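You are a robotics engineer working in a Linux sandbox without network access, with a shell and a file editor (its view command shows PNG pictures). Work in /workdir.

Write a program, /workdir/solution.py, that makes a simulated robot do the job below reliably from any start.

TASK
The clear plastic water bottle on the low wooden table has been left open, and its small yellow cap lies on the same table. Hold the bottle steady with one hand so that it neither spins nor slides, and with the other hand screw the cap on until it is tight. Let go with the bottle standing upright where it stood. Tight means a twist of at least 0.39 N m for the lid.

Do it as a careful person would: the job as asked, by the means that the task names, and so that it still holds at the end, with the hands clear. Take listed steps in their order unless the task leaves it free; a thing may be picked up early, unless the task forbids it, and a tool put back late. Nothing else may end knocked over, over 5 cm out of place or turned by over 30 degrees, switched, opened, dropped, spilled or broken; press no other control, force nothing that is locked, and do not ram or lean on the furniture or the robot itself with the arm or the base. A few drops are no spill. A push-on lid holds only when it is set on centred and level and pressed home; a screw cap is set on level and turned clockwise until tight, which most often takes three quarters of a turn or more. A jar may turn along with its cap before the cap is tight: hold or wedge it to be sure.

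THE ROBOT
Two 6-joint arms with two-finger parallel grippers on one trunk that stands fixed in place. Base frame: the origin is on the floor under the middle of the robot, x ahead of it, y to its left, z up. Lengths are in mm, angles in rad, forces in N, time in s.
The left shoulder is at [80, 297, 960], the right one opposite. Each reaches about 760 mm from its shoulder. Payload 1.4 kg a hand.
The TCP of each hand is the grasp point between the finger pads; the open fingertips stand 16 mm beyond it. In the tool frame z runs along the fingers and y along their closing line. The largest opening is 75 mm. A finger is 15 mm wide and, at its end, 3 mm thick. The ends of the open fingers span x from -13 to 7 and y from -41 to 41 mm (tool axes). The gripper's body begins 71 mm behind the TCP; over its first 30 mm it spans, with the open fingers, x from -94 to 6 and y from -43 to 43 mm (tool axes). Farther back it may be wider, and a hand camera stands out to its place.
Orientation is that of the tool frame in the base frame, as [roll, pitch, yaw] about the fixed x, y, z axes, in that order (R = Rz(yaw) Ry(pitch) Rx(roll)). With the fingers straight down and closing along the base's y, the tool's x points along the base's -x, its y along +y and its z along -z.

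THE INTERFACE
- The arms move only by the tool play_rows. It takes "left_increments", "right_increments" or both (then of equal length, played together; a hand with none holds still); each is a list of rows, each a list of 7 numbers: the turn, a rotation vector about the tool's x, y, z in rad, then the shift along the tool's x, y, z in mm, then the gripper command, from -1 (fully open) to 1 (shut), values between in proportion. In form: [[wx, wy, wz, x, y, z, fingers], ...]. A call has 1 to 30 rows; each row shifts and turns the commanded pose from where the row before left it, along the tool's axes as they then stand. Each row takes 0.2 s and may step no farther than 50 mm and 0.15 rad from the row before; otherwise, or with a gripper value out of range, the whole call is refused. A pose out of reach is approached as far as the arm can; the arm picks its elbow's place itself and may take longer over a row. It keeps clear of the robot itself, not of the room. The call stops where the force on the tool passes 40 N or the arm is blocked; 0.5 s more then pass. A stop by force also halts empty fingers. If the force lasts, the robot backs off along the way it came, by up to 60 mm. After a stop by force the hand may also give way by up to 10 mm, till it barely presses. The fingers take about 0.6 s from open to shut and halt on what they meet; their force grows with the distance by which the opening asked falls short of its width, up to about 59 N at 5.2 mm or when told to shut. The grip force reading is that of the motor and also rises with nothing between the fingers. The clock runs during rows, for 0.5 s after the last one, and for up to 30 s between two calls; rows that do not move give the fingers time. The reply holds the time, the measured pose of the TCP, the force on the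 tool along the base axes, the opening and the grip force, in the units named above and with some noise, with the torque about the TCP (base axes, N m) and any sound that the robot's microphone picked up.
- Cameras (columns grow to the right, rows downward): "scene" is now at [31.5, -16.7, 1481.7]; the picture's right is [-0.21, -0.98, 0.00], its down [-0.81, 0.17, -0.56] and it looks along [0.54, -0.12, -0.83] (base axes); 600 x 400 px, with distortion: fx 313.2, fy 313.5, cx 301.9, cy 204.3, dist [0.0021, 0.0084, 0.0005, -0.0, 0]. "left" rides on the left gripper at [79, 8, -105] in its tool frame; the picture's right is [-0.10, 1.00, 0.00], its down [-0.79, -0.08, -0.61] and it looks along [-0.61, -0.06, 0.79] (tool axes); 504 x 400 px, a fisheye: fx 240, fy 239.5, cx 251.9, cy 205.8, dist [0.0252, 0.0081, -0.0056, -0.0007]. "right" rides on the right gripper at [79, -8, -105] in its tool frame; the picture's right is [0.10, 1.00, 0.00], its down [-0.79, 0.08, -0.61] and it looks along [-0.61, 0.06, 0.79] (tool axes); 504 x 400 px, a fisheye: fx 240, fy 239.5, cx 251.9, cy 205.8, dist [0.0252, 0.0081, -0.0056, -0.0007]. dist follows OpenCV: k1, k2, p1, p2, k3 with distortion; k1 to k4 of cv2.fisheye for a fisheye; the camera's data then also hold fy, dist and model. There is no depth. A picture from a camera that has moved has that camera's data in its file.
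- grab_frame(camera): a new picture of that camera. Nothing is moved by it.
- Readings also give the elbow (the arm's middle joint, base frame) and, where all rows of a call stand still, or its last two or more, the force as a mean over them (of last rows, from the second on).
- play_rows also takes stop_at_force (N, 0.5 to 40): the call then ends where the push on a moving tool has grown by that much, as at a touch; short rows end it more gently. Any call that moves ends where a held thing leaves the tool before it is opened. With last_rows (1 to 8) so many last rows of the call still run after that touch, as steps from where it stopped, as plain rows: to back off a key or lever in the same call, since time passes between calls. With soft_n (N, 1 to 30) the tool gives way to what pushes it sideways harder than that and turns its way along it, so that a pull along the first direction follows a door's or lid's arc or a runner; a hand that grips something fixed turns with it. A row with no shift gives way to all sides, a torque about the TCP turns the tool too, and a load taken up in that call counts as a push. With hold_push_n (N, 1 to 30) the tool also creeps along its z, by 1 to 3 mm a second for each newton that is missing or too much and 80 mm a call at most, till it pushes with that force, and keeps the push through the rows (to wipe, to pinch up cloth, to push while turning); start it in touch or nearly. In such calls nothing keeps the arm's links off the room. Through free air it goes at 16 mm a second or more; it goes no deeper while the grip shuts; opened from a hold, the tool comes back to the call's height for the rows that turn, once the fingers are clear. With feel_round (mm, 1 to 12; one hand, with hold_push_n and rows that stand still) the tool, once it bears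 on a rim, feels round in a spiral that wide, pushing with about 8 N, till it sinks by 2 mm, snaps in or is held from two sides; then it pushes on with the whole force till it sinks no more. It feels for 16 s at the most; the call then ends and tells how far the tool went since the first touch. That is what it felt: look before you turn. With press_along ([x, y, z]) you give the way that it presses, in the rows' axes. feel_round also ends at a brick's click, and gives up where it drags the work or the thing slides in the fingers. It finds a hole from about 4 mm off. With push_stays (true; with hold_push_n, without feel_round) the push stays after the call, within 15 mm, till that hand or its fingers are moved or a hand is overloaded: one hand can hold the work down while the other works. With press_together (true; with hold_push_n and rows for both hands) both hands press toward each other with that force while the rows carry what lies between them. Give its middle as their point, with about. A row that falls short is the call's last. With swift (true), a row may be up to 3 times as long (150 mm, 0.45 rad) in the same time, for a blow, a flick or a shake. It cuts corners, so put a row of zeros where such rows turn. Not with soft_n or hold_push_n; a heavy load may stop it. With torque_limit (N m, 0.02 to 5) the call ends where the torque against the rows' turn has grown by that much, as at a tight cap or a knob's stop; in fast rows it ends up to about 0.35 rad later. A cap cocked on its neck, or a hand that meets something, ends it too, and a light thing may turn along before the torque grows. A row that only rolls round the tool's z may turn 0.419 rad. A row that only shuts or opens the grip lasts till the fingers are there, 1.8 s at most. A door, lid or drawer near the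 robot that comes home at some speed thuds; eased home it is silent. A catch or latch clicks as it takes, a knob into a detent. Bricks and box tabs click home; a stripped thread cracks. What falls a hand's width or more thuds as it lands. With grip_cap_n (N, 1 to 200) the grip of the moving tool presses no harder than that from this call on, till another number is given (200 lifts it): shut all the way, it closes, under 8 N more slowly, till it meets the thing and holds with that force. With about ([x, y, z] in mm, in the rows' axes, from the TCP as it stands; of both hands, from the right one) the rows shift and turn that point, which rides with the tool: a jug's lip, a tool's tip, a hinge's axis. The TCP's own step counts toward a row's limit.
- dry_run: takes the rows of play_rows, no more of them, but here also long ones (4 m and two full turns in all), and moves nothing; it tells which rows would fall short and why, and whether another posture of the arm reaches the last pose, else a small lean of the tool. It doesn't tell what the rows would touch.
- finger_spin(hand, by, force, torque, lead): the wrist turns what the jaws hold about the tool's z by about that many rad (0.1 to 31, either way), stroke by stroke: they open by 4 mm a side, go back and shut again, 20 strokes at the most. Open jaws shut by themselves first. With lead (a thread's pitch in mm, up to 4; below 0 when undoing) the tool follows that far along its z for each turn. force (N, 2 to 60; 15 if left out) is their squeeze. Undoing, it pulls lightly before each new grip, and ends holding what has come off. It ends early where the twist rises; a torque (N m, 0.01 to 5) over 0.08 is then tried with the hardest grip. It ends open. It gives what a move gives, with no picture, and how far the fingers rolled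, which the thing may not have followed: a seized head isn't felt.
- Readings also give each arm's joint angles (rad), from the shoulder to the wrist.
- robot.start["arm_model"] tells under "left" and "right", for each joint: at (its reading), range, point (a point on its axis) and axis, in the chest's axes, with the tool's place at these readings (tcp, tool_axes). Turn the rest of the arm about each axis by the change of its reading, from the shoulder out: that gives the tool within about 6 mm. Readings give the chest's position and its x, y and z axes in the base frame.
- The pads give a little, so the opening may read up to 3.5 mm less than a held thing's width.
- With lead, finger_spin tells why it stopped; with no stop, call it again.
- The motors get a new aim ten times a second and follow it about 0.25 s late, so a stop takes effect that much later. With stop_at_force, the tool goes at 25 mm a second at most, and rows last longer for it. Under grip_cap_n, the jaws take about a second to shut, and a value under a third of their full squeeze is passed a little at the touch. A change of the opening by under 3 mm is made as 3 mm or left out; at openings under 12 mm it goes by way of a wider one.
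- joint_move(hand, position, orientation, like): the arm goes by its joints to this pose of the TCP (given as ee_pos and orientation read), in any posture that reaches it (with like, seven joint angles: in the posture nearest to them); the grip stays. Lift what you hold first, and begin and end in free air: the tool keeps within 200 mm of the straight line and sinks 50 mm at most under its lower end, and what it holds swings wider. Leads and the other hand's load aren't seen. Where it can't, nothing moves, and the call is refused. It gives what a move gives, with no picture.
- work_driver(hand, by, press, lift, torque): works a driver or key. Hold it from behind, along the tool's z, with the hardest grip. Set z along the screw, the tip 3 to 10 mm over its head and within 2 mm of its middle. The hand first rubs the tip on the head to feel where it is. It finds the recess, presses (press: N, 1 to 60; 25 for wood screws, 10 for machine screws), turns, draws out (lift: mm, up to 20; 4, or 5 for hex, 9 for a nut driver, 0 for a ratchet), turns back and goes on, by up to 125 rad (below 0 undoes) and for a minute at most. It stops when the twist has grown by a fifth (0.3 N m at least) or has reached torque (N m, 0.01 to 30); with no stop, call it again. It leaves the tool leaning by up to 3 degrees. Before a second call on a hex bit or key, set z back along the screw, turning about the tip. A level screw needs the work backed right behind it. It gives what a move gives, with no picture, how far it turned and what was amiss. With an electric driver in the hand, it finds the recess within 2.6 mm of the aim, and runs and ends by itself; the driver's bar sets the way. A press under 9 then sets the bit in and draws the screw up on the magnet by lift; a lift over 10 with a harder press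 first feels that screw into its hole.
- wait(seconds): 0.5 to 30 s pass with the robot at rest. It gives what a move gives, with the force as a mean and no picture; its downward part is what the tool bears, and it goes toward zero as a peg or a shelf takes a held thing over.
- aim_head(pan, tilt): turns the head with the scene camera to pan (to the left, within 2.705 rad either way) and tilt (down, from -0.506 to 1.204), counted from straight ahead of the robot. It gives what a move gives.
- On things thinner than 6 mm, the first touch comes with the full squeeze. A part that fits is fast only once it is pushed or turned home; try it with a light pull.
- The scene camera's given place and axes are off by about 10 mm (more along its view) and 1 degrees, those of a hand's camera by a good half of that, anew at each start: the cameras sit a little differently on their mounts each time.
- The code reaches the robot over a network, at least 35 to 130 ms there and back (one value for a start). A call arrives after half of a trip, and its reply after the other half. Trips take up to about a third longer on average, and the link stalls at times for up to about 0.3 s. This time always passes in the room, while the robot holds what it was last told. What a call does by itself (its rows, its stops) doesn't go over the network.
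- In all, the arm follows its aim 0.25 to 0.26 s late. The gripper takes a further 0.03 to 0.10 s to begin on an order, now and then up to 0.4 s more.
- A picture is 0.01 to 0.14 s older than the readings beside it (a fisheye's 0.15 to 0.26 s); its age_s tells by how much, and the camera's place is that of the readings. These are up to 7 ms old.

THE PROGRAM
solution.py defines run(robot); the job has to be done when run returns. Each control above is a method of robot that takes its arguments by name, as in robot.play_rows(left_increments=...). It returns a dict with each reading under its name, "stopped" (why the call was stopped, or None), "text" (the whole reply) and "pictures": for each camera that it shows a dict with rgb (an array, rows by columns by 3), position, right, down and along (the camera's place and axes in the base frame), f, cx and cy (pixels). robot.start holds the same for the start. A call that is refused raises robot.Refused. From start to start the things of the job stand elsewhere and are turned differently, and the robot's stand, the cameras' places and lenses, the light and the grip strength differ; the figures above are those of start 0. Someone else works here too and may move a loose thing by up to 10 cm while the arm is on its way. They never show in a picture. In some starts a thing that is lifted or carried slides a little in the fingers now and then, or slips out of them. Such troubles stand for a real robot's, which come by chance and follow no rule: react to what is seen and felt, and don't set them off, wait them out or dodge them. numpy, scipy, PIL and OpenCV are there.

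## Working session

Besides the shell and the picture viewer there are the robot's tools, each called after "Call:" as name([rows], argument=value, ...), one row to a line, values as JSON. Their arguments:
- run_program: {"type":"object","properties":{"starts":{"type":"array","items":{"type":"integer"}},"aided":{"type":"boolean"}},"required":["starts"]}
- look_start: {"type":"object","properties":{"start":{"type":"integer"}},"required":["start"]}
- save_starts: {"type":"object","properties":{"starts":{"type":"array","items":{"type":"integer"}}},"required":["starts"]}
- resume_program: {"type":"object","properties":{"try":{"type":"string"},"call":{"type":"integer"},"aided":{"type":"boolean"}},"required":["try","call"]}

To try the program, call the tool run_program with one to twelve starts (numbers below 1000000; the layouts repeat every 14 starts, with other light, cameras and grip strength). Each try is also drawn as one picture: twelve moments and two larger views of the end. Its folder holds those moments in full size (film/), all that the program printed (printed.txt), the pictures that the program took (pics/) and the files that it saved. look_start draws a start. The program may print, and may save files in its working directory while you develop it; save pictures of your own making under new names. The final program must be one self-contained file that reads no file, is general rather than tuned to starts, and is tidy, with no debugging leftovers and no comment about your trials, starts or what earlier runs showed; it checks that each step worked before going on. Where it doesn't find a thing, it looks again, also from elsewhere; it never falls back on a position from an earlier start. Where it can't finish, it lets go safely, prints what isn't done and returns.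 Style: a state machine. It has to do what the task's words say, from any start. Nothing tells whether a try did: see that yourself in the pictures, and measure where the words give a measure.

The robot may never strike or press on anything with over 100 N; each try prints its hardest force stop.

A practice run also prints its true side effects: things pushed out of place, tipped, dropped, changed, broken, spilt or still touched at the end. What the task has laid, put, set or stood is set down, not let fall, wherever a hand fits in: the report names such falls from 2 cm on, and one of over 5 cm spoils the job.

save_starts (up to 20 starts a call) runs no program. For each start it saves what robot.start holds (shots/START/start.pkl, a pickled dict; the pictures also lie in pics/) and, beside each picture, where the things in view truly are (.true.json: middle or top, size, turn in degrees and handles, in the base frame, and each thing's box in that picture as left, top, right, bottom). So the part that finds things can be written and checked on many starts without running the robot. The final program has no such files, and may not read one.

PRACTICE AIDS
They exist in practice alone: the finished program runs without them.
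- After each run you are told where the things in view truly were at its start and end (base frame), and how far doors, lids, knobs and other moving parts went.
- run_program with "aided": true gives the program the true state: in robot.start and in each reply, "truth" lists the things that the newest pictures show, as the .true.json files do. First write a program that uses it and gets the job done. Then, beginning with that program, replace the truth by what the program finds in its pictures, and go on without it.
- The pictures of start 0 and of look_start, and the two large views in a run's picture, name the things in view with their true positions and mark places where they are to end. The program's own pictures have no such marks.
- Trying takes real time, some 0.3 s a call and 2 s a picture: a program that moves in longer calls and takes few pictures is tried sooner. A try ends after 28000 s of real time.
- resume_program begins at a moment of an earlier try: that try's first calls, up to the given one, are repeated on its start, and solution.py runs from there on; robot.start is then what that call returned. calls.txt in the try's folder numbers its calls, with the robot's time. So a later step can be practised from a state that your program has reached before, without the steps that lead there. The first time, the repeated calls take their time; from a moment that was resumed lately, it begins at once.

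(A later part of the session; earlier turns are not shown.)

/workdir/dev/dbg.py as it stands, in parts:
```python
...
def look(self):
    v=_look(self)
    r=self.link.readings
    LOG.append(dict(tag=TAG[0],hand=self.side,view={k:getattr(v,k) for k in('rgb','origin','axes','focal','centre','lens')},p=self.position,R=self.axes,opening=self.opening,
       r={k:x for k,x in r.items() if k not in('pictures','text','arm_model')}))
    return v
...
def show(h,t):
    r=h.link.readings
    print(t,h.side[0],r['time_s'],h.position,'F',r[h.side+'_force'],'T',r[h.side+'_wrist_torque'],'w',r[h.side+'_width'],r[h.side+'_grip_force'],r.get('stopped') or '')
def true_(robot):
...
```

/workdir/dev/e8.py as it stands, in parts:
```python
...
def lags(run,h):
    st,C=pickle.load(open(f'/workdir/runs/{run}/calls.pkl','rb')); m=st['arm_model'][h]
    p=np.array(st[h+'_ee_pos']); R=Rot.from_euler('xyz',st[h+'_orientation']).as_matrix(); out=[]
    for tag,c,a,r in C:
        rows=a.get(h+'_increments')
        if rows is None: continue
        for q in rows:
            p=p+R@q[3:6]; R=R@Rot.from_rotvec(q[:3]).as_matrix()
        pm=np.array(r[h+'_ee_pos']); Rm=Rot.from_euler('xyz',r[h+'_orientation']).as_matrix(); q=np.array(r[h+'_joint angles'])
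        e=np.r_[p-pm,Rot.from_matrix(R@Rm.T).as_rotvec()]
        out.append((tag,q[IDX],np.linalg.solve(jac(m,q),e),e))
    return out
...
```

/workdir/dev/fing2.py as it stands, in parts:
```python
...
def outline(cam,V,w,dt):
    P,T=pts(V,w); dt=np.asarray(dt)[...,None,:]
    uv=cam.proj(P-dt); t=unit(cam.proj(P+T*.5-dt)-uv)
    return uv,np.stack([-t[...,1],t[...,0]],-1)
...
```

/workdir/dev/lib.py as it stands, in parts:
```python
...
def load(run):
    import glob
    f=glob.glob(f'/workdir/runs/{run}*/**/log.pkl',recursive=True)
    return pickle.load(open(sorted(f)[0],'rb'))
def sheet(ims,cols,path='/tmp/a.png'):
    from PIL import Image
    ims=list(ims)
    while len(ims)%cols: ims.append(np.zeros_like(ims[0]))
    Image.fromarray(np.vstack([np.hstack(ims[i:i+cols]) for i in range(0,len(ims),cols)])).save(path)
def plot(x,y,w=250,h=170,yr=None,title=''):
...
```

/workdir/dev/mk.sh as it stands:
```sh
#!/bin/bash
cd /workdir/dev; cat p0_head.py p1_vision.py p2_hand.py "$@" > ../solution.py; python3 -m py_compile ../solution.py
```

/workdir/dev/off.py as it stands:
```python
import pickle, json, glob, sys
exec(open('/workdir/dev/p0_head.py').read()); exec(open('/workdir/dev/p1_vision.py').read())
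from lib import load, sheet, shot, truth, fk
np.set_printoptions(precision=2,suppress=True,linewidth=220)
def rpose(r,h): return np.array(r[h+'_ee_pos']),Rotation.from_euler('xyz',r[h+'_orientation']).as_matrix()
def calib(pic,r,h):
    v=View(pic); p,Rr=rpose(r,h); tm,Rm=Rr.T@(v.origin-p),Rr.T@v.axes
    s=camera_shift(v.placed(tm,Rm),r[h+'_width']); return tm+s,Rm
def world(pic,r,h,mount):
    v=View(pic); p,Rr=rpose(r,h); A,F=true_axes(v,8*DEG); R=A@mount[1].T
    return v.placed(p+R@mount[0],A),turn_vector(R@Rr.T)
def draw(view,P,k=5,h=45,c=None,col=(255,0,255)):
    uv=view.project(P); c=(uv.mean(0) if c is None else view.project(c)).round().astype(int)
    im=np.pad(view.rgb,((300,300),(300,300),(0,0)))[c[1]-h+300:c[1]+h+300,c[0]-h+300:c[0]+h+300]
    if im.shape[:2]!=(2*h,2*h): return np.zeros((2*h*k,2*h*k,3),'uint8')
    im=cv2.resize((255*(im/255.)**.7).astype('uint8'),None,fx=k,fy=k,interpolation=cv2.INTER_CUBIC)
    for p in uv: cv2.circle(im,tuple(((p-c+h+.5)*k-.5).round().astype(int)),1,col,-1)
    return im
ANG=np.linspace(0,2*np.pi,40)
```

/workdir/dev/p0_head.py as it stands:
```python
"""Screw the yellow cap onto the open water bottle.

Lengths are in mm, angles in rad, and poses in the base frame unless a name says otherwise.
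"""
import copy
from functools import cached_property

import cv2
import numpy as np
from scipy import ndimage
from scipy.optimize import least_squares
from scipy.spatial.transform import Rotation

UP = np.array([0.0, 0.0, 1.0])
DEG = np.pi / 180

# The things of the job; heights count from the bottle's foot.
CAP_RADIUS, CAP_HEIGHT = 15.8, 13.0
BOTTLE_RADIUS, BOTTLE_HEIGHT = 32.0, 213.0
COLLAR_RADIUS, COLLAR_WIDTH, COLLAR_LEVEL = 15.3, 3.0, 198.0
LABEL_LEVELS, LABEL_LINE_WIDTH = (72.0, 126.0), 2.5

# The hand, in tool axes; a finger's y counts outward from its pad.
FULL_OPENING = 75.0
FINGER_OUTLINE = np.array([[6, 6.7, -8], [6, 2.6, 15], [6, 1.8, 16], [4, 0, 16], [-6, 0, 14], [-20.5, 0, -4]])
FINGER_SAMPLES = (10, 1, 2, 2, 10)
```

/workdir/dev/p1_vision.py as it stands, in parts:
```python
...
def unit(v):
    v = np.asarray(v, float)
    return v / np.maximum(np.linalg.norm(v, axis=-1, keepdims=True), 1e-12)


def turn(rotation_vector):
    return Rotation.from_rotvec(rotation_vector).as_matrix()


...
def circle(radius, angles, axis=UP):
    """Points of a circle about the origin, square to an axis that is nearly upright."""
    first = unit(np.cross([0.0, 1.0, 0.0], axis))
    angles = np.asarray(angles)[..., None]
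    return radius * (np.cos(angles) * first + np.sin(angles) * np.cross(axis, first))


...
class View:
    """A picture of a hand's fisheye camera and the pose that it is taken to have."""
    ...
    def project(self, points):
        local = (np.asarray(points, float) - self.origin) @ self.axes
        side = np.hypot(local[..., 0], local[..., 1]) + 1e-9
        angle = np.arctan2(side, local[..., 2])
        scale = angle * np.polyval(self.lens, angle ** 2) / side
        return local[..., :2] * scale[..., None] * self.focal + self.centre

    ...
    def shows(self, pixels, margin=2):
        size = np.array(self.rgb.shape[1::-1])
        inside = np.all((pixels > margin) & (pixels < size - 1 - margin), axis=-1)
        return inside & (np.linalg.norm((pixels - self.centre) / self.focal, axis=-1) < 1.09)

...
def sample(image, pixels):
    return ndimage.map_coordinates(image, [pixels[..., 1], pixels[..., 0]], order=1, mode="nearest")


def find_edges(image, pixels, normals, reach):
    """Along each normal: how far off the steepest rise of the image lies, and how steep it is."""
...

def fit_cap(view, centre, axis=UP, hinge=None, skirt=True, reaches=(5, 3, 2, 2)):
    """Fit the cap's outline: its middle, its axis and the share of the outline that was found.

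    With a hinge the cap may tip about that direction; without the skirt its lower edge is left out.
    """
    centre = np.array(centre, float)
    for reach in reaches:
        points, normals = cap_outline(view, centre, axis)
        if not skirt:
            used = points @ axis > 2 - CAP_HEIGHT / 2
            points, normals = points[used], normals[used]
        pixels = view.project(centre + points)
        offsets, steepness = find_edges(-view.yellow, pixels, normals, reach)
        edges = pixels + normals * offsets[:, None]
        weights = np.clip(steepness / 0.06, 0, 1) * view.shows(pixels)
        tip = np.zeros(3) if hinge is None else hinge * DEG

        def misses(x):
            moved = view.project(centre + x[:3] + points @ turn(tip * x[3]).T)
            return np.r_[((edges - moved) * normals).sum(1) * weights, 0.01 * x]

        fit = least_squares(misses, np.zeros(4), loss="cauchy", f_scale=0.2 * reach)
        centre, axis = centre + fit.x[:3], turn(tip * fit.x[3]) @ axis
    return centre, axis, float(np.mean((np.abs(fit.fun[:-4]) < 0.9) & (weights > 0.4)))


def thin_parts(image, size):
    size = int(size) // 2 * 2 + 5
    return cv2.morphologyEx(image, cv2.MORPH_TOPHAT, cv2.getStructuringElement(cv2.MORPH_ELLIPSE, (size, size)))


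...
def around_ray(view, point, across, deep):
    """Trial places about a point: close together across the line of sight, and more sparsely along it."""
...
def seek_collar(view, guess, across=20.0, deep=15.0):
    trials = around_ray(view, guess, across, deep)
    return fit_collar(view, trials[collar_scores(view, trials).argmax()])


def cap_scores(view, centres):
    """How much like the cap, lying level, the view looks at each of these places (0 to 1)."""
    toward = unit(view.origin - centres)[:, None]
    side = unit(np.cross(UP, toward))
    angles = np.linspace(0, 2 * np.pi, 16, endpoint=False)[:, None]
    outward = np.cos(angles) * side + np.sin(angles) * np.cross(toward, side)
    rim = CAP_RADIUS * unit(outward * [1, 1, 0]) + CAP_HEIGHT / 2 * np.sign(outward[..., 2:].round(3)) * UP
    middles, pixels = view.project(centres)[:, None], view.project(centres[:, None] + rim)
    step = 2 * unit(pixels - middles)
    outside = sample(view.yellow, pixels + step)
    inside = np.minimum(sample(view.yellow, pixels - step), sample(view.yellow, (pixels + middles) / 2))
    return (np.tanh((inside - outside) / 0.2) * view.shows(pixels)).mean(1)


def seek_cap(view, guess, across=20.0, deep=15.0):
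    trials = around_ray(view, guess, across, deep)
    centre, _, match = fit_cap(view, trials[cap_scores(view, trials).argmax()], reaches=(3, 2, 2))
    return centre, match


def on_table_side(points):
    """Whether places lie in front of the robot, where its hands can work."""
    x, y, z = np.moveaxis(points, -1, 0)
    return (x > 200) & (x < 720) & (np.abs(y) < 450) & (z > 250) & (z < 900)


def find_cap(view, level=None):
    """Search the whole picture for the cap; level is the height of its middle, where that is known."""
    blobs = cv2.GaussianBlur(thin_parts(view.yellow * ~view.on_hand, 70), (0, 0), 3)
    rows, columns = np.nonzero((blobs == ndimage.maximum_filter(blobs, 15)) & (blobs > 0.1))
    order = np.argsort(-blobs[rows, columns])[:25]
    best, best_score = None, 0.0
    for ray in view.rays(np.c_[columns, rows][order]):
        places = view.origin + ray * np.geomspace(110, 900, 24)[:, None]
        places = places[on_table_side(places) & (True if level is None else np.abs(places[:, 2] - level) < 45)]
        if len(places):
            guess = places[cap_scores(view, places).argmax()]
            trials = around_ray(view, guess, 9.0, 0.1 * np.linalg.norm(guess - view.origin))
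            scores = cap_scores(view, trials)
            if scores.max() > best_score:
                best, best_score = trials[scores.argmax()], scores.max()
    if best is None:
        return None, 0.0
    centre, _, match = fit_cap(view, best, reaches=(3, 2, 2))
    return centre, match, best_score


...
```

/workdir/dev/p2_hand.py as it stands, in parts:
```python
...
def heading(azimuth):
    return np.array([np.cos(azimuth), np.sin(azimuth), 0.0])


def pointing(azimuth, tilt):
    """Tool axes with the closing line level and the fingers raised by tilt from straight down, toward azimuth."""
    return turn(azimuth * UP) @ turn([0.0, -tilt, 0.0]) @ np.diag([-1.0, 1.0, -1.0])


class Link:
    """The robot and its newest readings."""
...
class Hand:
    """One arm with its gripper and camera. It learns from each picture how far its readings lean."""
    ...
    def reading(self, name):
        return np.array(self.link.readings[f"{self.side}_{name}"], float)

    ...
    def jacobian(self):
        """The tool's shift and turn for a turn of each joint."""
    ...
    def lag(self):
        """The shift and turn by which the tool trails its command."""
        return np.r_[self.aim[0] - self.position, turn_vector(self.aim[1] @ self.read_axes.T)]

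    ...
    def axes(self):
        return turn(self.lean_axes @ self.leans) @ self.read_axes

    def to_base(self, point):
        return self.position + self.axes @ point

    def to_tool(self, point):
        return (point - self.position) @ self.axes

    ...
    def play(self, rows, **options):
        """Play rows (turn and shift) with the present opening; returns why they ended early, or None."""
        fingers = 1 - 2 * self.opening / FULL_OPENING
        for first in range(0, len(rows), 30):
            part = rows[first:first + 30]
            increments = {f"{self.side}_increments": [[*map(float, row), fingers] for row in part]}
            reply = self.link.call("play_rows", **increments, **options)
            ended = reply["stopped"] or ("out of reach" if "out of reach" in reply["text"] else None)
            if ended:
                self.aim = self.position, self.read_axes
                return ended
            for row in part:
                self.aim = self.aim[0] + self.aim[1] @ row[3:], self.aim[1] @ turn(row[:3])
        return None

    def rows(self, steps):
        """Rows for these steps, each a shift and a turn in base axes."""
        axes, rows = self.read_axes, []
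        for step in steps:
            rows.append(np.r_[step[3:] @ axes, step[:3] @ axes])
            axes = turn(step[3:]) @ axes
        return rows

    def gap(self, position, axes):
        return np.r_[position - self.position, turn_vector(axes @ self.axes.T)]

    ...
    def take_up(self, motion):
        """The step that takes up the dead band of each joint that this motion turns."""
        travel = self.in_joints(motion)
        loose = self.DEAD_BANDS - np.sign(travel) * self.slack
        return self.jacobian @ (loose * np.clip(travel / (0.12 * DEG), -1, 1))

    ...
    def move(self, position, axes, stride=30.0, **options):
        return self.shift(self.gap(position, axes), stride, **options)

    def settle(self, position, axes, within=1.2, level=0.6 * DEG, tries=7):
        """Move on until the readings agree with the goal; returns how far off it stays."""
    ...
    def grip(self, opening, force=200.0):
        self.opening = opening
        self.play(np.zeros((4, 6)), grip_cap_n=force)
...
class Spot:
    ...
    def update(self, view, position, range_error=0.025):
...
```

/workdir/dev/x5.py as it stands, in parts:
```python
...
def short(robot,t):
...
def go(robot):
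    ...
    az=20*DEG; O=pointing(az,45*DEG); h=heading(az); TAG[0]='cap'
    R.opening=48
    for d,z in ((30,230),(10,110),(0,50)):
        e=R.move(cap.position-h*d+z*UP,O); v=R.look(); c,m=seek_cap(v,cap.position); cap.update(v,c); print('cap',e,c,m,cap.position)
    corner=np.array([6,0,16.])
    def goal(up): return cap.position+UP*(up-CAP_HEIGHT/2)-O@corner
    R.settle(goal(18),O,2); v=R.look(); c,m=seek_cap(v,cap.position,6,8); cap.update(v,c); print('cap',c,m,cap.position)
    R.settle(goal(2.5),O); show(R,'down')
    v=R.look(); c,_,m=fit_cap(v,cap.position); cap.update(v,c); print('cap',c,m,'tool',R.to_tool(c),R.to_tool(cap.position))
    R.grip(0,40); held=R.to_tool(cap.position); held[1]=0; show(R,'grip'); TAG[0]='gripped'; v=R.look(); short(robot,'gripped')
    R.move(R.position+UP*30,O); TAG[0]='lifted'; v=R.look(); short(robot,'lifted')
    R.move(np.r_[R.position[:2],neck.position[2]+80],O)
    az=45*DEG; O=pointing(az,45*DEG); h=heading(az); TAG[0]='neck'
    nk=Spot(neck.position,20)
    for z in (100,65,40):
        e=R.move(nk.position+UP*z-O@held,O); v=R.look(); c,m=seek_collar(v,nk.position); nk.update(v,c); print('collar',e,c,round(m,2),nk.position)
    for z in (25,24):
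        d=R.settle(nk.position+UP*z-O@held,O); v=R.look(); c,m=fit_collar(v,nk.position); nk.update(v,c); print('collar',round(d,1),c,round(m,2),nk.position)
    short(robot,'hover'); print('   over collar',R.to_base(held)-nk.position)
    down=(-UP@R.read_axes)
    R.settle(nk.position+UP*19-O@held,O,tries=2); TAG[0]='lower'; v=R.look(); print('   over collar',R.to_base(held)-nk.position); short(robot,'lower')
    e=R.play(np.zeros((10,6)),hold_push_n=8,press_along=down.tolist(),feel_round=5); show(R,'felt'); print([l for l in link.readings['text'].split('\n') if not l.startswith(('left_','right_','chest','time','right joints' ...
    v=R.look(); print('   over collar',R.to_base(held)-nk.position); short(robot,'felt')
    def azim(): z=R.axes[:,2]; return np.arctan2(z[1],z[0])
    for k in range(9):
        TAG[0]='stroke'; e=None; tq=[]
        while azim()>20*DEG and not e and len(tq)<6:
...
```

```bash
cd /workdir/dev; python3 - <<'E'
s=open('p1_vision.py').read()
a=s.index('def fit_cap('); b=s.index('def thin_parts')
s=s[:a]+'''def near_side(view, centre, axis, angles):
    """Outward directions round an axis, at these angles from the one that faces the camera."""
    toward = view.origin - centre
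    return circle(1.0, np.arctan2(toward[1], toward[0]) + np.asarray(angles) * DEG, axis)


def with_normals(view, centre, points, outward):
    return points, unit(view.project(centre + points + outward) - view.project(centre + points))


def skirt_outline(view, centre, axis):
    """The cap's near lower edge, which shows even when fingers hold its sides."""
    points = CAP_RADIUS * near_side(view, centre, axis, np.linspace(-72, 72, 40)) - CAP_HEIGHT / 2 * axis
    return with_normals(view, centre, points, -axis)


def capped_outline(view, centre, axis):
    """The collar's near lower edge and the sides of the cap that sits over it, from the collar's middle."""
    rim = COLLAR_RADIUS * near_side(view, centre, axis, np.linspace(-60, 60, 24)) - COLLAR_WIDTH / 2 * axis
    graze = np.arccos(CAP_RADIUS / np.linalg.norm((view.origin - centre)[:2])) / DEG
    outward = near_side(view, centre, axis, np.repeat([-graze, graze], 12))
    sides = CAP_RADIUS * outward + np.tile(np.linspace(6.5, 12.5, 12), 2)[:, None] * axis
    return with_normals(view, centre, np.r_[rim, sides], np.r_[np.tile(-axis, (24, 1)), outward])


def fit_outline(view, outline, centre, axis=UP, ways=np.eye(3), hinge=np.zeros(3), reaches=(4, 3, 2, 2)):
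    """Fit a yellow thing's outline by moving it along the given ways and tipping it about the hinge.

    Returns its middle, its axis and the share of the outline that was found.
    """
    for reach in reaches:
        points, normals = outline(view, centre, axis)
        pixels = view.project(centre + points)
        offsets, steepness = find_edges(-view.yellow, pixels, normals, reach)
        edges = pixels + normals * offsets[:, None]
        weights = np.clip(steepness / 0.06, 0, 1) * view.shows(pixels)

        def misses(x):
            moved = view.project(centre + x[1:] @ ways + points @ turn(hinge * x[0] * DEG).T)
            return np.r_[((edges - moved) * normals).sum(1) * weights, 0.01 * x]

        fit = least_squares(misses, np.zeros(len(ways) + 1), loss="cauchy", f_scale=0.2 * reach)
        centre, axis = centre + fit.x[1:] @ ways, turn(hinge * fit.x[0] * DEG) @ axis
    return centre, axis, float(np.mean((np.abs(fit.fun[:len(points)]) < 0.9) & (weights > 0.4)))


'''+s[b:]
s=s.replace("fit_cap(view, trials[cap_scores(view, trials).argmax()], reaches=(3, 2, 2))","fit_outline(view, cap_outline, trials[cap_scores(view, trials).argmax()], reaches=(3, 2, 2))")
s=s.replace("fit_cap(view, best, reaches=(3, 2, 2))","fit_outline(view, cap_outline, best, reaches=(3, 2, 2))")
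open('p1_vision.py','w').write(s)
E
cat >> off.py <<'E'
def V(l):
    v=View.__new__(View); v.__dict__.update(l['view']); return v
E
cat > e9.py <<'E'
from off import *
L=load('010_start13'); ims=[]
held=np.array([2.4,0,13.7]); N=None
for i in (14,15,16,17,18,19,20,21,22,23):
    l=L[i]; v=V(l); c=l['p']+l['R']@held
    c2,ax,m=fit_outline(v,skirt_outline,c,ways=UP[None],hinge=l['R'][:,1])
    print(i,l['tag'],c2-c,np.degrees(np.cross(UP,ax)@l['R'][:,1]).round(1),m,'pitch',np.degrees(np.arccos(-l['R'][2,2])).round(1))
    ims.append(draw(v,c2+skirt_outline(v,c2,ax)[0],k=4,h=45))
    if i>=21:
        hs=np.arange(-30,12,.25); ring=15.5*near_side(v,c,UP,np.linspace(-40,40,17))
        prof=sample(v.yellow,v.project(c2+ring[None]+hs[:,None,None]*UP)).mean(1)
        ims.append(plot(hs,prof,360,360) if 0 else __import__('lib').plot(hs,prof,360,360))
for i,g in ((25,[448,76,654]),(26,[448,76,654]),(27,[448,76,654])):
    v=V(L[i]); c,m=seek_cap(v,np.array(g)+11*UP,10,8); c2,ax,m2=fit_outline(v,capped_outline,c-11*UP); print(i,c,m,c2,m2)
    ims.append(draw(v,c2+capped_outline(v,c2,ax)[0],k=4,h=45))
sheet(ims,4)
E
python3 e9.py
```

```text
14 gripped [ 0.    0.   -0.77] -0.4 0.925 pitch 45.0
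15 lifted [ 0.   0.  -0.3] -0.9 0.85 pitch 44.5
16 neck [ 0.    0.   -0.91] 2.0 1.0 pitch 46.3
17 neck [ 0.    0.   -0.58] 2.0 1.0 pitch 44.8
18 neck [ 0.    0.   -0.69] 0.5 0.9 pitch 44.6
19 neck [ 0.    0.   -1.03] 3.3 1.0 pitch 45.0
20 neck [ 0.    0.   -0.71] 1.4 1.0 pitch 44.6
21 lower [ 0.    0.   -0.85] 1.0 0.9 pitch 45.1
22 lower [0.   0.   0.03] -2.1 1.0 pitch 58.6
23 turned [ 0.    0.   -0.19] -2.0 0.875 pitch 59.4
25 [453.88  74.03 667.29] 0.9 [456.1   76.56 651.1 ] 0.8958333333333334
26 [446.96  68.03 659.49] 0.625 [446.49  68.04 650.87] 0.5208333333333334
27 [446.77  76.96 668.65] 0.6125 [448.42  76.51 654.89] 0.8541666666666666
```

View /tmp/a.png

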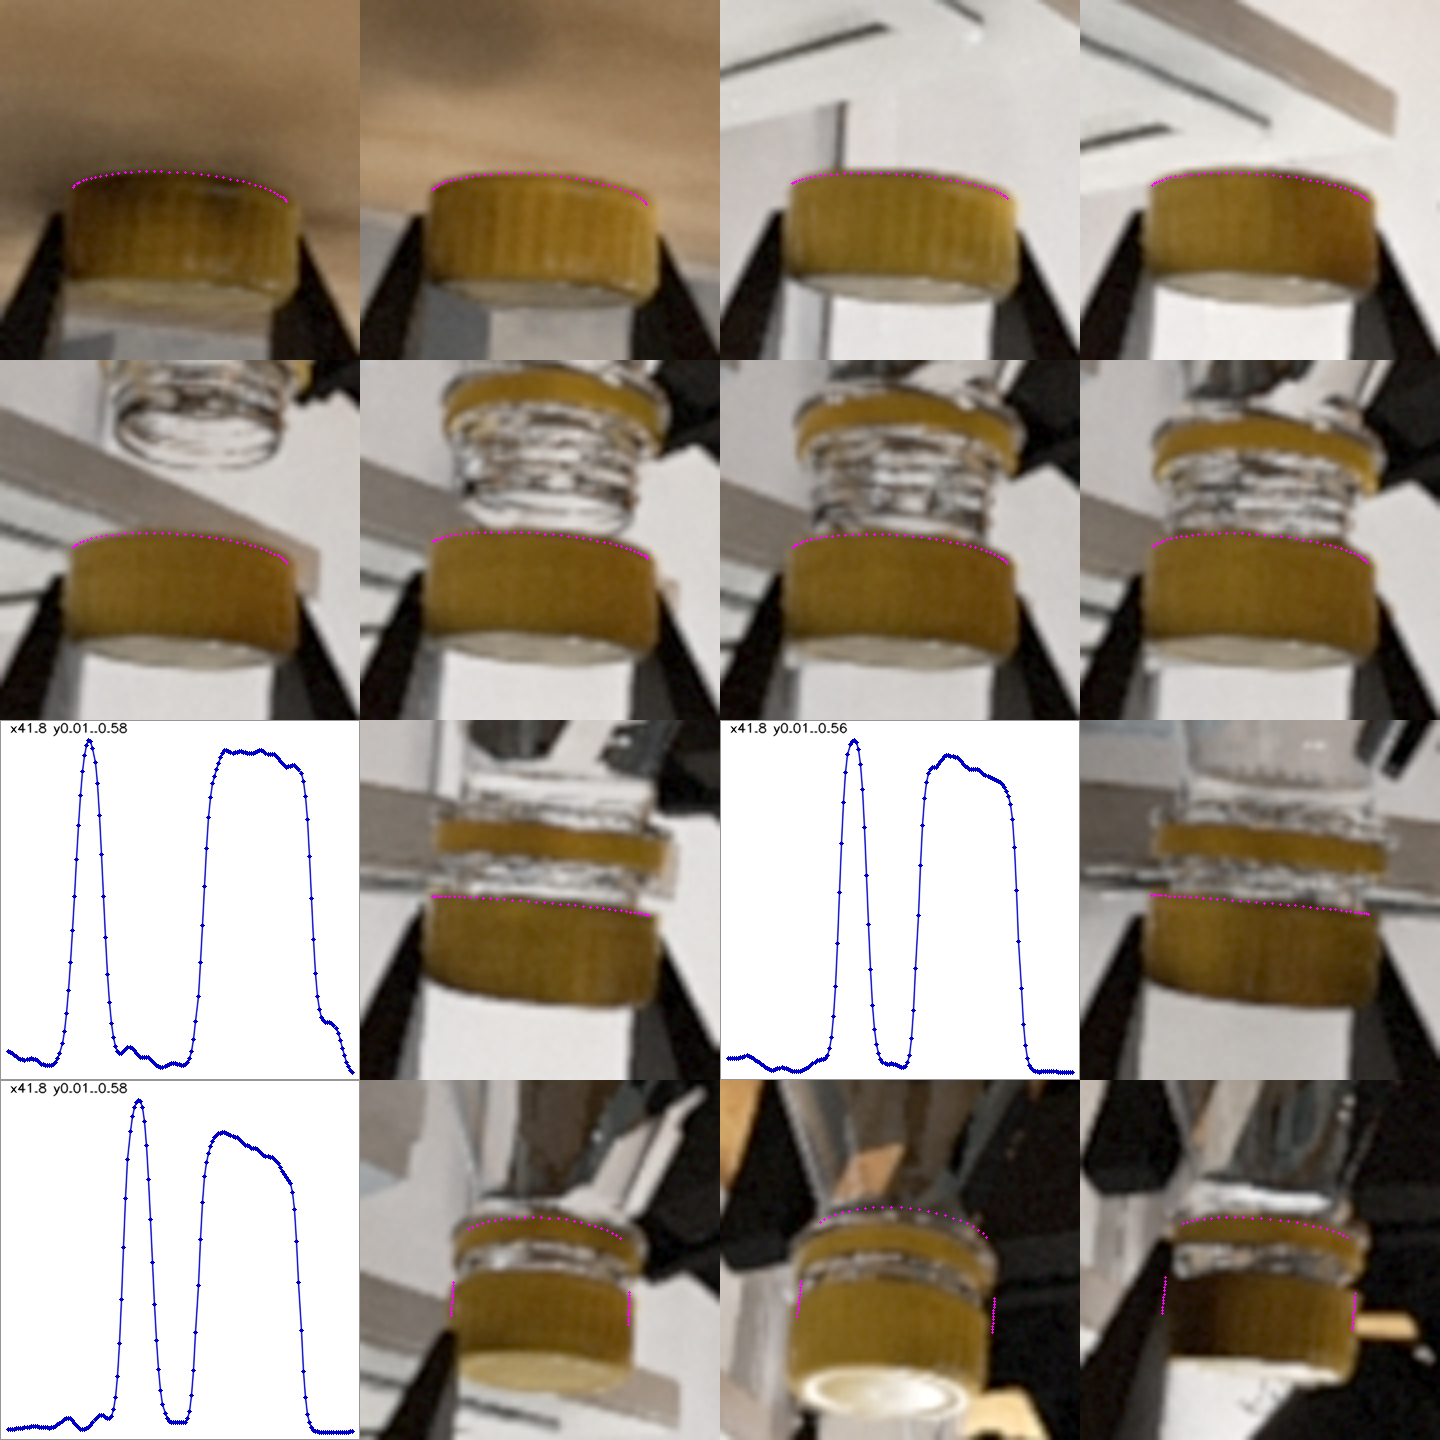

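```bash
cd /workdir/dev; python3 - <<'E'
s=open('p1_vision.py').read()
a=s.index('def cap_scores('); b=s.index('def on_table_side')
s=s[:a]+'''def outline_scores(view, outline, centres):
    """How well a yellow thing's outline shows at each of these places, which lie in about one direction."""
    points, normals = (part[::2] for part in outline(view, centres.mean(0), UP))
    pixels = view.project(centres[:, None] + points)
    outside = np.max([sample(view.yellow, pixels + step * normals) for step in (2, 6, 10)], axis=0)
    return (np.tanh((sample(view.yellow, pixels - 2 * normals) - outside) / 0.2) * view.shows(pixels)).mean(1)


def seek(view, outline, guess, across=20.0, deep=15.0):
    """Find an outline near a guess: its middle, and the share of it that was found."""
    trials = around_ray(view, guess, across, deep)
    scores = outline_scores(view, outline, trials)
    centre, _, match = fit_outline(view, outline, trials[scores.argmax()], reaches=(3, 2, 2))
    return centre, match if scores.max() > 0.3 else 0.0


def gap_over_collar(view, collar):
    """How much of the clear neck shows between the collar and the cap's lower edge."""
    levels = np.arange(-3, 22, 0.2)
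    ring = COLLAR_RADIUS * near_side(view, collar, UP, np.linspace(-35, 35, 15))
    profile = sample(view.yellow, view.project(collar + ring + levels[:, None, None] * UP)).mean(1)
    low, full = profile[levels < 3].argmax(), profile[levels > 3].max()
    share = np.clip((full - profile) / (full - min(profile.min(), 0.1)) * 1.5 - 0.25, 0, 1)
    on_cap = ndimage.maximum_filter1d(share, 25, origin=-12, mode="nearest") < 0.5
    return 0.2 * float(share[low:low + on_cap[low:].argmax() + 10].sum()) if on_cap[low:].any() else np.inf


'''+s[b:]
s=s.replace("places[cap_scores(view, places).argmax()]","places[outline_scores(view, cap_outline, places).argmax()]").replace("scores = cap_scores(view, trials)","scores = outline_scores(view, cap_outline, trials)")
open('p1_vision.py','w').write(s)
s=open('x5.py').read()
s=s.replace("seek_cap(v,","seek(v,cap_outline,").replace("fit_cap(v,cap.position)","fit_outline(v,cap_outline,cap.position)")
a=s.index("    short(robot,'hover')")
s=s[:a]+'''    c,ax,m=fit_outline(v,skirt_outline,R.to_base(held),ways=UP[None],hinge=R.axes[:,1]); print('held',c-R.to_base(held),m,np.cross(UP,ax)@R.axes[:,1]/DEG); held=R.to_tool(c)
    short(robot,'hover'); print('   over collar',R.to_base(held)-nk.position,'gap',gap_over_collar(v,nk.position))
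    def azim(): z=R.axes[:,2]; return np.arctan2(z[1],z[0])
    def pitch(): return round(np.degrees(np.arccos(-R.axes[2,2])),1)
    motion=np.r_[nk.position+UP*9-R.to_base(held),0,0,0]
    sway=np.diff(np.r_[0,np.sin(np.arange(1,28)*np.pi/3)*1.2*DEG])
    R.play(R.rows([R.take_up(motion)]+[motion/27+R.jacobian[:,5]*x for x in sway])); show(R,'set'); TAG[0]='set'; v=R.look()
    c,m=seek_collar(v,nk.position,6,4); nk.update(v,c); gap=gap_over_collar(v,nk.position)
    print('   over collar',R.to_base(held)-nk.position,'gap',gap,m,'pitch',pitch(),'lag',R.lag[:3]); short(robot,'set')
    if gap>6: return
    for k in range(11):
        TAG[0]='stroke'; e=None; tq=[]
        while azim()>20*DEG and not e and len(tq)<6:
            n=int(np.ceil(min(azim()-15*DEG,24*DEG)/(4*DEG))); arm=R.position-R.to_base(held); steps=[]
            for i in range(n):
                steps.append(np.r_[turn(-UP*4*DEG)@arm-arm,-UP*4*DEG]); arm=arm+steps[-1][:3]
            e=R.play(R.rows(steps),torque_limit=0.6)
            tq.append((round(azim()/DEG),float(R.reading('wrist_torque')[2]),float(L.reading('wrist_torque')[2]),round(R.lag[5]/DEG,1)))
        print('stroke',k,tq,e,R.reading('force'),pitch(),R.lag[:3]); TAG[0]='turned'; v=R.look(); short(robot,'turned')
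        if e: break
        R.grip(54); TAG[0]='open'; v=R.look(); c,m=seek(v,capped_outline,nk.position,8,6); gap=gap_over_collar(v,c); print('  open',round(m,2),c,'gap',round(gap,2))
        if m<.5: break
        nk.update(v,c)
        def goal(O): return nk.position+UP*(COLLAR_WIDTH/2+gap+3)-O@corner
        O=pointing(80*DEG,45*DEG); R.move(goal(O),O); v=R.look(); c,m=seek(v,capped_outline,nk.position,8,6); print('  back',round(m,2),c,'gap',round(gap_over_collar(v,c),2))
        if m<.5: break
        nk.update(v,c); d=R.settle(goal(O),O)
        R.grip(0,60); held=R.to_tool(nk.position+UP*(COLLAR_WIDTH/2+gap+CAP_HEIGHT/2)); print('  held',held,round(d,1),R.reading('width')); held[1]=0
    print([l for l in link.readings['text'].split('\\n') if not l.startswith(('left_','right_','chest','time','right joints'))])
    R.grip(54); TAG[0]='open'; R.look(); R.move(R.position+UP*60,R.axes); L.grip(75); L.move(L.position-heading(-68*DEG)*100,L.axes); short(robot,'end')
'''
open('x6.py','w').write(s)
E
./mk.sh dbg.py x6.py; cat > e9.py <<'E'
from off import *
L=load('010_start13')
for i,g in ((25,[448,76,654]),(26,[448,76,654]),(27,[448,76,654])):
    v=V(L[i]); c,m=seek(v,capped_outline,np.array(g,float),12,8); print(i,c,m,gap_over_collar(v,c))
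for i in (19,20,21,22,23):
    v=V(L[i]); c,m=seek_collar(v,np.array([448,76,654.]),8,6); print(i,c,m,gap_over_collar(v,c))
E
python3 e9.py
```

```text
25 [456.54  77.17 650.81] 0.875 6.287733459472657
26 [446.19  65.44 655.6 ] 0.8333333333333334 4.723144912719727
27 [448.41  76.48 654.9 ] 0.875 4.861863327026367
19 [448.96  79.38 653.24] 0.9354579541075819 18.429623413085938
20 [449.23  78.51 654.22] 0.9244468551753579 15.492495727539064
21 [448.48  78.02 653.8 ] 0.9408328806476458 11.779153442382814
22 [441.35  61.12 654.09] 0.9478482287380453 5.0978744506835945
23 [420.6   60.04 655.82] 0.43423772681071504 0.0
```

Call:
run_program(starts=[13], aided=true)

```text
start 13: the program ran to its end; ended at 114 s after 112 calls; force stops 0; side effects: none; picture: runs/011_start13/film.png
truly, at the start (base frame, mm): water bottle middle [450.0, 70.0, 556.0], turned 69.0 degrees; lid middle [440.0, -120.0, 456.0], turned 180.0 degrees; storage bin lid middle [722.0, -85.0, 645.0], turned 180.0 degrees; printer front door middle [411.0, -555.0, 598.0], turned to -0.0 degrees (shut 0.0, open 88.0)
truly, at the end (base frame, mm): water bottle middle [451.0, 69.0, 556.0], turned 67.0 degrees; lid middle [451.0, 69.0, 662.0], turned 113.0 degrees; paper bundle middle [724.0, 38.0, 566.0], turned -88.0 degrees; paper bundle middle [721.0, 38.0, 546.0], turned -90.0 degrees; paper bundle middle [720.0, 36.0, 525.0], turned -90.0 degrees; storage bin lid middle [722.0, -85.0, 645.0], turned 180.0 degrees; paper bundle middle [725.0, 39.0, 506.0], turned -90.0 degrees; paper bundle middle [722.0, 39.0, 485.0], turned -90.0 degrees; paper bundle middle [723.0, 37.0, 463.0], turned -89.0 degrees; storage bin middle [722.0, -85.0, 550.0], turned 180.0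 degrees; paper bundle middle [723.0, -207.0, 564.0], turned -88.0 degrees; paper bundle middle [723.0, -205.0, 540.0], turned -89.0 degrees; paper bundle middle [720.0, -206.0, 515.0], turned -91.0 degrees; paper bundle middle [725.0, -205.0, 490.0], turned -89.0 degrees; paper bundle middle [722.0, -204.0, 465.0], turned -89.0 degrees
truly, parts that move: printer front door turns from 0 (shut) to 88 (open) degrees: -0 at the start, -0 to -0 on the way, -0 at the end; printer paper tray slides from 0 (shut) to 290 (open) mm: 0 at the start, 0 to 0 on the way, 0 at the end
None
collar None [459.71  53.81 640.15] 0.99 [457.58  59.67 641.35]
collar None [464.91  37.74 645.17] 0.97 [457.98  56.94 642.32]
collar None [456.44  57.64 645.66] 0.97 [455.58  60.81 643.6 ]
held l 29.5 [453.5  66.1 516. ] F [0.6, -0.3, 0.1] T [-0.08, -0.02, 0.04] w 61.9 33.1 
  TRUE held ([440.0, -120.0, 456.0], 180.0, 0) ([450.0, 70.0, 557.0], 69.0, 0)
cap None [ 463.26 -104.28  445.44] 0.0 [ 449.86 -110.47  467.45]
cap None [ 442.01 -114.26  454.65] 0.7875 [ 445.29 -112.79  452.16]
cap None [ 442.46 -115.86  457.16] 0.925 [ 443.46 -115.25  456.46]
cap [ 440.81 -114.85  458.66] 0.9125 [ 441.8  -114.75  458.12]
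down r 50.0 [ 434.5 -118.   470.2] F [-9.8, -5.0, 16.9] T [0.28, 0.14, 0.23] w 47.9 0.0 
cap [ 441.15 -114.    458.85] 0.8 tool [ 2.59  1.6  13.4 ] [ 2.67  1.32 13.62]
grip r 53.2 [ 434.5 -115.   469.9] F [-7.4, -3.0, 15.3] T [-0.01, 0.13, 0.01] w 30.6 31.8 
  TRUE gripped ([439.0, -118.0, 457.0], 179.0, 0) ([449.0, 70.0, 557.0], 69.0, 0)
  TRUE lifted ([440.0, -117.0, 480.0], 179.0, 0) ([449.0, 70.0, 557.0], 69.0, 0)
collar None [445.82  76.03 655.97] 0.81 [445.88  76.08 655.88]
collar None [447.86  79.72 652.43] 0.9 [446.95  78.46 653.55]
collar None [448.89  80.25 652.52] 0.94 [447.7   78.97 653.28]
collar 0.4 [446.47  77.66 654.57] 0.92 [447.22  78.5  654.01]
collar 0.3 [447.01  78.12 654.36] 0.92 [447.2   78.39 654.17]
held [0.   0.   0.26] 0.9 1.9929478062750323
  TRUE hover ([448.0, 69.0, 674.0], -155.0, 0) ([449.0, 70.0, 557.0], 69.0, 0)
   over collar [ 0.22  0.38 24.09] gap 16.14852294921875
set r 79.4 [443.4  74.9 678.1] F [-3.6, -3.2, 6.4] T [-0.14, 0.26, -0.05] w 30.6 32.2 
   over collar [ 1.14  0.78 13.74] gap 5.625971603393555 0.9482004114249432 pitch 45.7 lag [-1.05 -0.89 -7.47]
  TRUE set ([449.0, 70.0, 663.0], -156.0, 0) ([449.0, 70.0, 557.0], 68.0, 0)
stroke 0 [(21, 0.15, 0.03, np.float64(-0.3)), (16, 0.1, 0.01, np.float64(-2.7))] None [-2.3 -4.7  3.6] 46.9 [-2.38 -1.24 -5.79]
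  TRUE turned ([449.0, 72.0, 663.0], 175.0, 1) ([449.0, 71.0, 557.0], 68.0, 1)
  open 0.96 [453.34  82.09 650.91] gap 5.32
  back 1.0 [451.54  81.11 651.63] gap 5.18
  held [ 4.7  -1.09 13.08] 2.1 30.3
stroke 1 [(57, 0.13, 0.01, np.float64(-0.7)), (32, 0.1, 0.02, np.float64(-0.6)), (17, 0.09, -0.03, np.float64(0.0))] out of reach [-0.8 -3.3  1.6] 47.9 [0. 0. 0.]
  TRUE turned ([446.0, 72.0, 663.0], 112.0, 2) ([448.0, 70.0, 557.0], 67.0, 2)
[]
  TRUE end ([451.0, 69.0, 662.0], 113.0, 0) ([451.0, 69.0, 556.0], 67.0, 0)
```

```bash
cd /workdir/dev; grep -h '^down' ../runs/010_start13/printed.txt; cat > /tmp/c.py <<'E'
import sys; sys.path.insert(0,'/workdir/dev')
from lib import *
import glob
np.set_printoptions(precision=1,suppress=True,linewidth=200)
st,C=pickle.load(open(glob.glob(f'/workdir/runs/{sys.argv[1]}*/calls.pkl')[0],'rb')); h=sys.argv[3] if len(sys.argv)>3 else 'right'
sel=sys.argv[2]
for i,c in enumerate(C):
    r=c[3]
    if (sel[0].isdigit() and eval(sel.replace(':','<=i<'))) or c[0] in sel.split(','):
        rows=np.array(c[2].get(h+'_increments',[[0]*7])); R=Rot.from_euler('xyz',r[h+'_orientation']).as_matrix()
        print(i,c[0],c[1][:4],len(rows),'cmd',R@rows[:,3:6].sum(0),'p',r[h+'_ee_pos'],'az/tilt',np.degrees([np.arctan2(R[1,2],R[0,2]),np.arccos(-R[2,2])]),'F',r[h+'_force'],'T',r[h+'_wrist_torque'],'w',r[h+'_width'],*[l[:230] for l in r['text'].split('\n') if 'reach' in l or 'stop' in l or 'sound' in l or 'heard' in l])
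E
python3 /tmp/c.py 011_start13 cap; python3 /tmp/c.py 011_start13 stroke
```

```text
down r 48.4 [ 435.2 -117.8  470.3] F [-1.3, -0.3, 3.9] T [0.0, 0.03, -0.02] w 47.9 0.1 
20 cap play 10 cmd [ 92.3  71.3 -88.8] p [416.8, -126.0, 703.9] az/tilt [22.9 46.4] F [1.5, 0.0, 1.8] T [-0.03, 0.07, -0.06] w 47.9
21 cap wait 1 cmd [0. 0. 0.] p [416.7, -126.0, 703.9] az/tilt [22.9 46.4] F [0.5, 0.2, 2.0] T [-0.03, 0.04, -0.04] w 47.9
22 cap play 6 cmd [  26.4   12.2 -125.1] p [440.7, -113.0, 577.6] az/tilt [22.6 46.3] F [-1.6, -1.4, 4.3] T [-0.01, 0.14, 0.0] w 47.9
23 cap wait 1 cmd [0. 0. 0.] p [440.7, -113.0, 577.6] az/tilt [22.6 46.3] F [-0.2, -1.7, 2.9] T [0.01, 0.07, 0.01] w 47.9
24 cap play 4 cmd [  6.   -1.3 -75.4] p [449.3, -111.5, 504.0] az/tilt [22.4 46.8] F [0.1, 0.3, 4.2] T [0.0, 0.05, 0.0] w 47.9
25 cap wait 1 cmd [0. 0. 0.] p [448.9, -111.6, 503.0] az/tilt [22.4 46.7] F [-1.2, 0.5, 3.0] T [0.02, 0.03, -0.02] w 47.9
26 cap play 6 cmd [ -9.9  -5.  -17.5] p [437.4, -117.7, 485.6] az/tilt [22.8 47.1] F [0.1, 0.6, 2.9] T [-0.04, 0.05, -0.02] w 47.9
27 cap play 2 cmd [-3.1 -0.5 -3.9] p [437.7, -117.3, 483.4] az/tilt [22.3 47.1] F [-0.6, -0.6, 2.3] T [0.04, -0.03, 0.07] w 47.9
28 cap wait 1 cmd [0. 0. 0.] p [437.7, -117.3, 483.4] az/tilt [22.3 47.1] F [-0.8, -1.0, 3.3] T [0.04, -0.03, 0.02] w 47.9
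29 cap play 4 cmd [ -2.7   0.1 -13.7] p [434.5, -118.3, 470.3] az/tilt [21.8 46.2] F [-1.1, -1.8, 4.4] T [0.04, 0.08, 0.05] w 47.9
30 cap play 2 cmd [ 0.6  1.2 -0.6] p [434.4, -118.3, 470.2] az/tilt [21.9 46.1] F [-3.3, -3.1, 9.6] T [0.13, 0.1, 0.13] w 47.9
31 cap play 2 cmd [ 0.8  1.1 -0.5] p [434.4, -118.2, 470.1] az/tilt [21.9 46.1] F [-5.3, -3.6, 12.7] T [0.15, 0.13, 0.18] w 47.9
32 cap play 2 cmd [ 0.8  1.  -0.4] p [434.4, -118.1, 470.1] az/tilt [21.9 46.1] F [-7.2, -5.7, 13.8] T [0.24, 0.11, 0.2] w 47.9
33 cap play 2 cmd [ 0.8  0.9 -0.4] p [434.5, -118.0, 470.2] az/tilt [21.8 46.1] F [-9.8, -5.0, 16.9] T [0.28, 0.14, 0.23] w 47.9
34 cap wait 1 cmd [0. 0. 0.] p [434.5, -118.0, 470.2] az/tilt [21.8 46.1] F [-8.0, -5.7, 17.0] T [0.29, 0.18, 0.26] w 47.6
35 cap play 4 cmd [0. 0. 0.] p [434.5, -115.0, 469.9] az/tilt [22.1 46.1] F [-7.4, -3.0, 15.3] T [-0.01, 0.13, 0.01] w 30.6
53 stroke play 6 cmd [-0.9  2.7  0. ] p [442.8, 77.2, 676.5] az/tilt [23.9 47.7] F [-1.3, -3.6, 4.8] T [-0.02, 0.31, 0.15] w 30.3
54 stroke play 2 cmd [-0.2  1.   0. ] p [443.1, 78.6, 676.5] az/tilt [18.4 47.6] F [-2.3, -4.7, 3.6] T [0.13, 0.19, 0.1] w 30.3
68 stroke play 6 cmd [-2.1  1.5  0. ] p [446.3, 76.1, 677.6] az/tilt [58.6 48.2] F [0.6, 0.4, 3.8] T [-0.14, 0.3, 0.13] w 30.3
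69 stroke play 6 cmd [-1.3  2.2  0. ] p [443.6, 77.9, 677.3] az/tilt [34.8 48.6] F [0.3, -0.6, 0.2] T [0.23, 0.31, 0.1] w 30.3
70 stroke play 5 cmd [-0.6  2.2  0. ] p [442.3, 79.4, 676.2] az/tilt [19.6 48.5] F [-0.8, -3.3, 1.6] T [0.29, 0.27, 0.09] w 30.3 right hand out of reach, approached as far as the arm can: row 5 (row 5: the arm would meet the other arm; short by 0.0 mm and 0.07 rad)
```

```bash
cd /workdir/dev; cat > x7.py <<'E'
def run(robot):
    link=Link(robot); L=Hand(link,'left'); R=Hand(link,'right')
    B=np.array([400.,60,560.])   # a virtual foot, in free air over the table
    B=np.array([430.,270,450.]) if 0 else B
    import re
    corner=np.array([6,0,16.])
    L.move(np.array([330,300,800.]),pointing(-70*DEG,55*DEG))
    first=True
    for laz,ltilt,up,short in ((-68,65,70,5),(-68,65,55,5),(-68,70,65,8),(-85,65,70,5),(-50,65,70,5)):
        O=pointing(laz*DEG,ltilt*DEG); G=B+UP*up-heading(laz*DEG)*short
        e=L.move(G,O); L.opening=62; L.settle(G,O,3); out=[]
        for op in (30,54):
          R.opening=op; R.play(np.zeros((3,6))); out.append('|')
          for az in (0,15,30,45,60,75,90):
            P=pointing(az*DEG,45*DEG); top=B+UP*(208+60)-P@corner
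            steps=[R.gap(top,P)]+[np.r_[0,0,-4.,0,0,0]]*29
            r=robot.dry_run(right_increments=[[*map(float,x),1-2*op/75] for x in R.rows(steps)])
            if first: print({k:v for k,v in r.items() if k!='pictures'}); first=False
            m=re.search(r'row (\d+)[^(]*\(?([^;)]*)',r['text']); out.append(None if not m else (4*(int(m.group(1))-1)-60, 'O' if 'other' in r['text'] else r['text'][:80]))
        print(laz,ltilt,up,short,e,out)
E
./mk.sh dbg.py x7.py
```

```text
(no output)
```

Call:
run_program(starts=[4], aided=true)

```text
start 4: the program ran to its end; ended at 42 s after 95 calls; force stops 0; side effects: none; picture: runs/012_start4/film.png
truly, at the start (base frame, mm): water bottle middle [495.0, -17.0, 556.0], turned -12.0 degrees; printer front door middle [461.0, -555.0, 598.0], turned to -0.0 degrees (shut 0.0, open 88.0); printed page middle [625.0, -555.0, 655.0], its own corners [[485.0, -447.0, 655.0], [485.0, -663.0, 655.0], [764.0, -663.0, 655.0], [764.0, -447.0, 655.0]], 100% lying open; lid middle [490.0, -120.0, 456.0], turned 180.0 degrees
truly, at the end (base frame, mm): water bottle middle [495.0, -17.0, 556.0], turned -12.0 degrees; lid middle [490.0, -120.0, 456.0], turned 180.0 degrees; printer front door middle [461.0, -555.0, 598.0], turned to -0.0 degrees (shut 0.0, open 88.0); paper bundle middle [774.0, 38.0, 566.0], turned -88.0 degrees; paper bundle middle [771.0, 38.0, 546.0], turned -90.0 degrees; paper bundle middle [770.0, 36.0, 525.0], turned -90.0 degrees; paper bundle middle [775.0, 39.0, 506.0], turned -90.0 degrees; storage bin lid middle [772.0, -85.0, 645.0], turned 180.0 degrees; printed page middle [625.0, -555.0, 655.0], its own corners [[485.0, -447.0, 655.0], [485.0, -663.0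, 655.0], [764.0, -663.0, 655.0], [764.0, -447.0, 655.0]], 100% lying open; paper bundle middle [772.0, 39.0, 485.0], turned -90.0 degrees; paper bundle middle [773.0, 37.0, 463.0], turned -89.0 degrees; storage bin middle [772.0, -85.0, 550.0], turned 180.0 degrees
truly, parts that move: printer front door turns from 0 (shut) to 88 (open) degrees: -0 at the start, -0 to -0 on the way, -0 at the end
0]}, {'name': 'lid', 'centre': [490.0, -120.0, 456.0], 'size': [32.0, 32.0, 13.0], 'yaw': 180.0, 'tilt': 0, 'foot_top_z': [450.0, 463.0]}, {'name': 'printer front door', 'centre': [461.0, -555.0, 598.0], 'handles': [[441.0, -555.0, 660.0]], 'moves': 'turns', 'axis': [0.0, -1.0, 0.0], 'pivot': [450.0, -555.0, 512.0], 'now': -0.0, 'shut_open': [0.0, 88.0]}, {'name': 'paper bundle', 'centre': [774.0, 38.0, 566.0], 'size': [216.0, 279.0, 18.0], 'yaw': -88.0, 'tilt': 0, 'foot_top_z': [557.0, 575.0]}, {'name': 'paper bundle', 'centre': [771.0, 38.0, 546.0], 'size': [216.0, 279.0, 21.0], 'yaw': -90.0, 'tilt': 0, 'foot_top_z': [535.0, 557.0]}, {'name': 'paper bundle', 'centre': [770.0, 36.0, 525.0], 'size': [216.0, 279.0, 20.0], 'yaw': -90.0, 'tilt': 0, 'foot_top_z': [515.0, 535.0]}, {'name': 'paper bundle', 'centre': [775.0, 39.0, 506.0], 'size': [216.0, 279.0, 19.0], 'yaw': -90.0, 'tilt': 0, 'foot_top_z': [496.0, 515.0]}, {'name': 'storage bin lid', 'centre': [772.0, -85.0, 645.0], 'size': [413.0, 593.0, 18.0], 'yaw': 180.0, 'tilt': 0, 'foot_top_z': [636.0, 654.0]}, {'name': 'paper bundle', 'centre': [772.0, 39.0, 485.0], 'size': [216.0, 279.0, 24.0], 'yaw': -90.0, 'tilt': 0, 'foot_top_z': [473.0, 496.0]}, {'name': 'printed page', 'centre': [625.0, -555.0, 655.0], 'corners': [[485.0, -663.0, 655.0], [764.0, -663.0, 655.0], [764.0, -447.0, 655.0], [485.0, -447.0, 655.0]], 'top_z':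 655.0, 'own_corners': [[485.0, -447.0, 655.0], [485.0, -663.0, 655.0], [764.0, -663.0, 655.0], [764.0, -447.0, 655.0]], 'lies_open': 1.0}, {'name': 'paper bundle', 'centre': [773.0, 37.0, 463.0], 'size': [216.0, 279.0, 20.0], 'yaw': -89.0, 'tilt': 0, 'foot_top_z': [453.0, 473.0]}, {'name': 'storage bin', 'centre': [772.0, -85.0, 550.0], 'size': [385.0, 565.0, 200.0], 'yaw': 180.0, 'tilt': 0, 'foot_top_z': [450.0, 650.0]}]}
-68 65 70 5 None ['|', (-60, 'O'), (-44, 'O'), None, None, None, None, None, '|', (-60, 'O'), (-44, 'O'), None, None, None, None, None]
-68 65 55 5 None ['|', (-60, 'O'), (-36, 'O'), None, None, None, None, None, '|', (-60, 'O'), (-32, 'O'), None, None, None, None, None]
-68 70 65 8 None ['|', (-52, 'O'), (-8, 'O'), None, None, None, None, None, '|', (-52, 'O'), (-8, 'O'), None, None, None, None, None]
-85 65 70 5 None ['|', (-60, 'O'), None, None, None, None, None, None, '|', (-60, 'O'), None, None, None, None, None, None]
-50 65 70 5 None ['|', (-60, 'O'), (-60, 'O'), (-4, 'O'), None, None, None, None, '|', (-60, 'O'), (-60, 'O'), (-4, 'O'), None, None, None, None]
```

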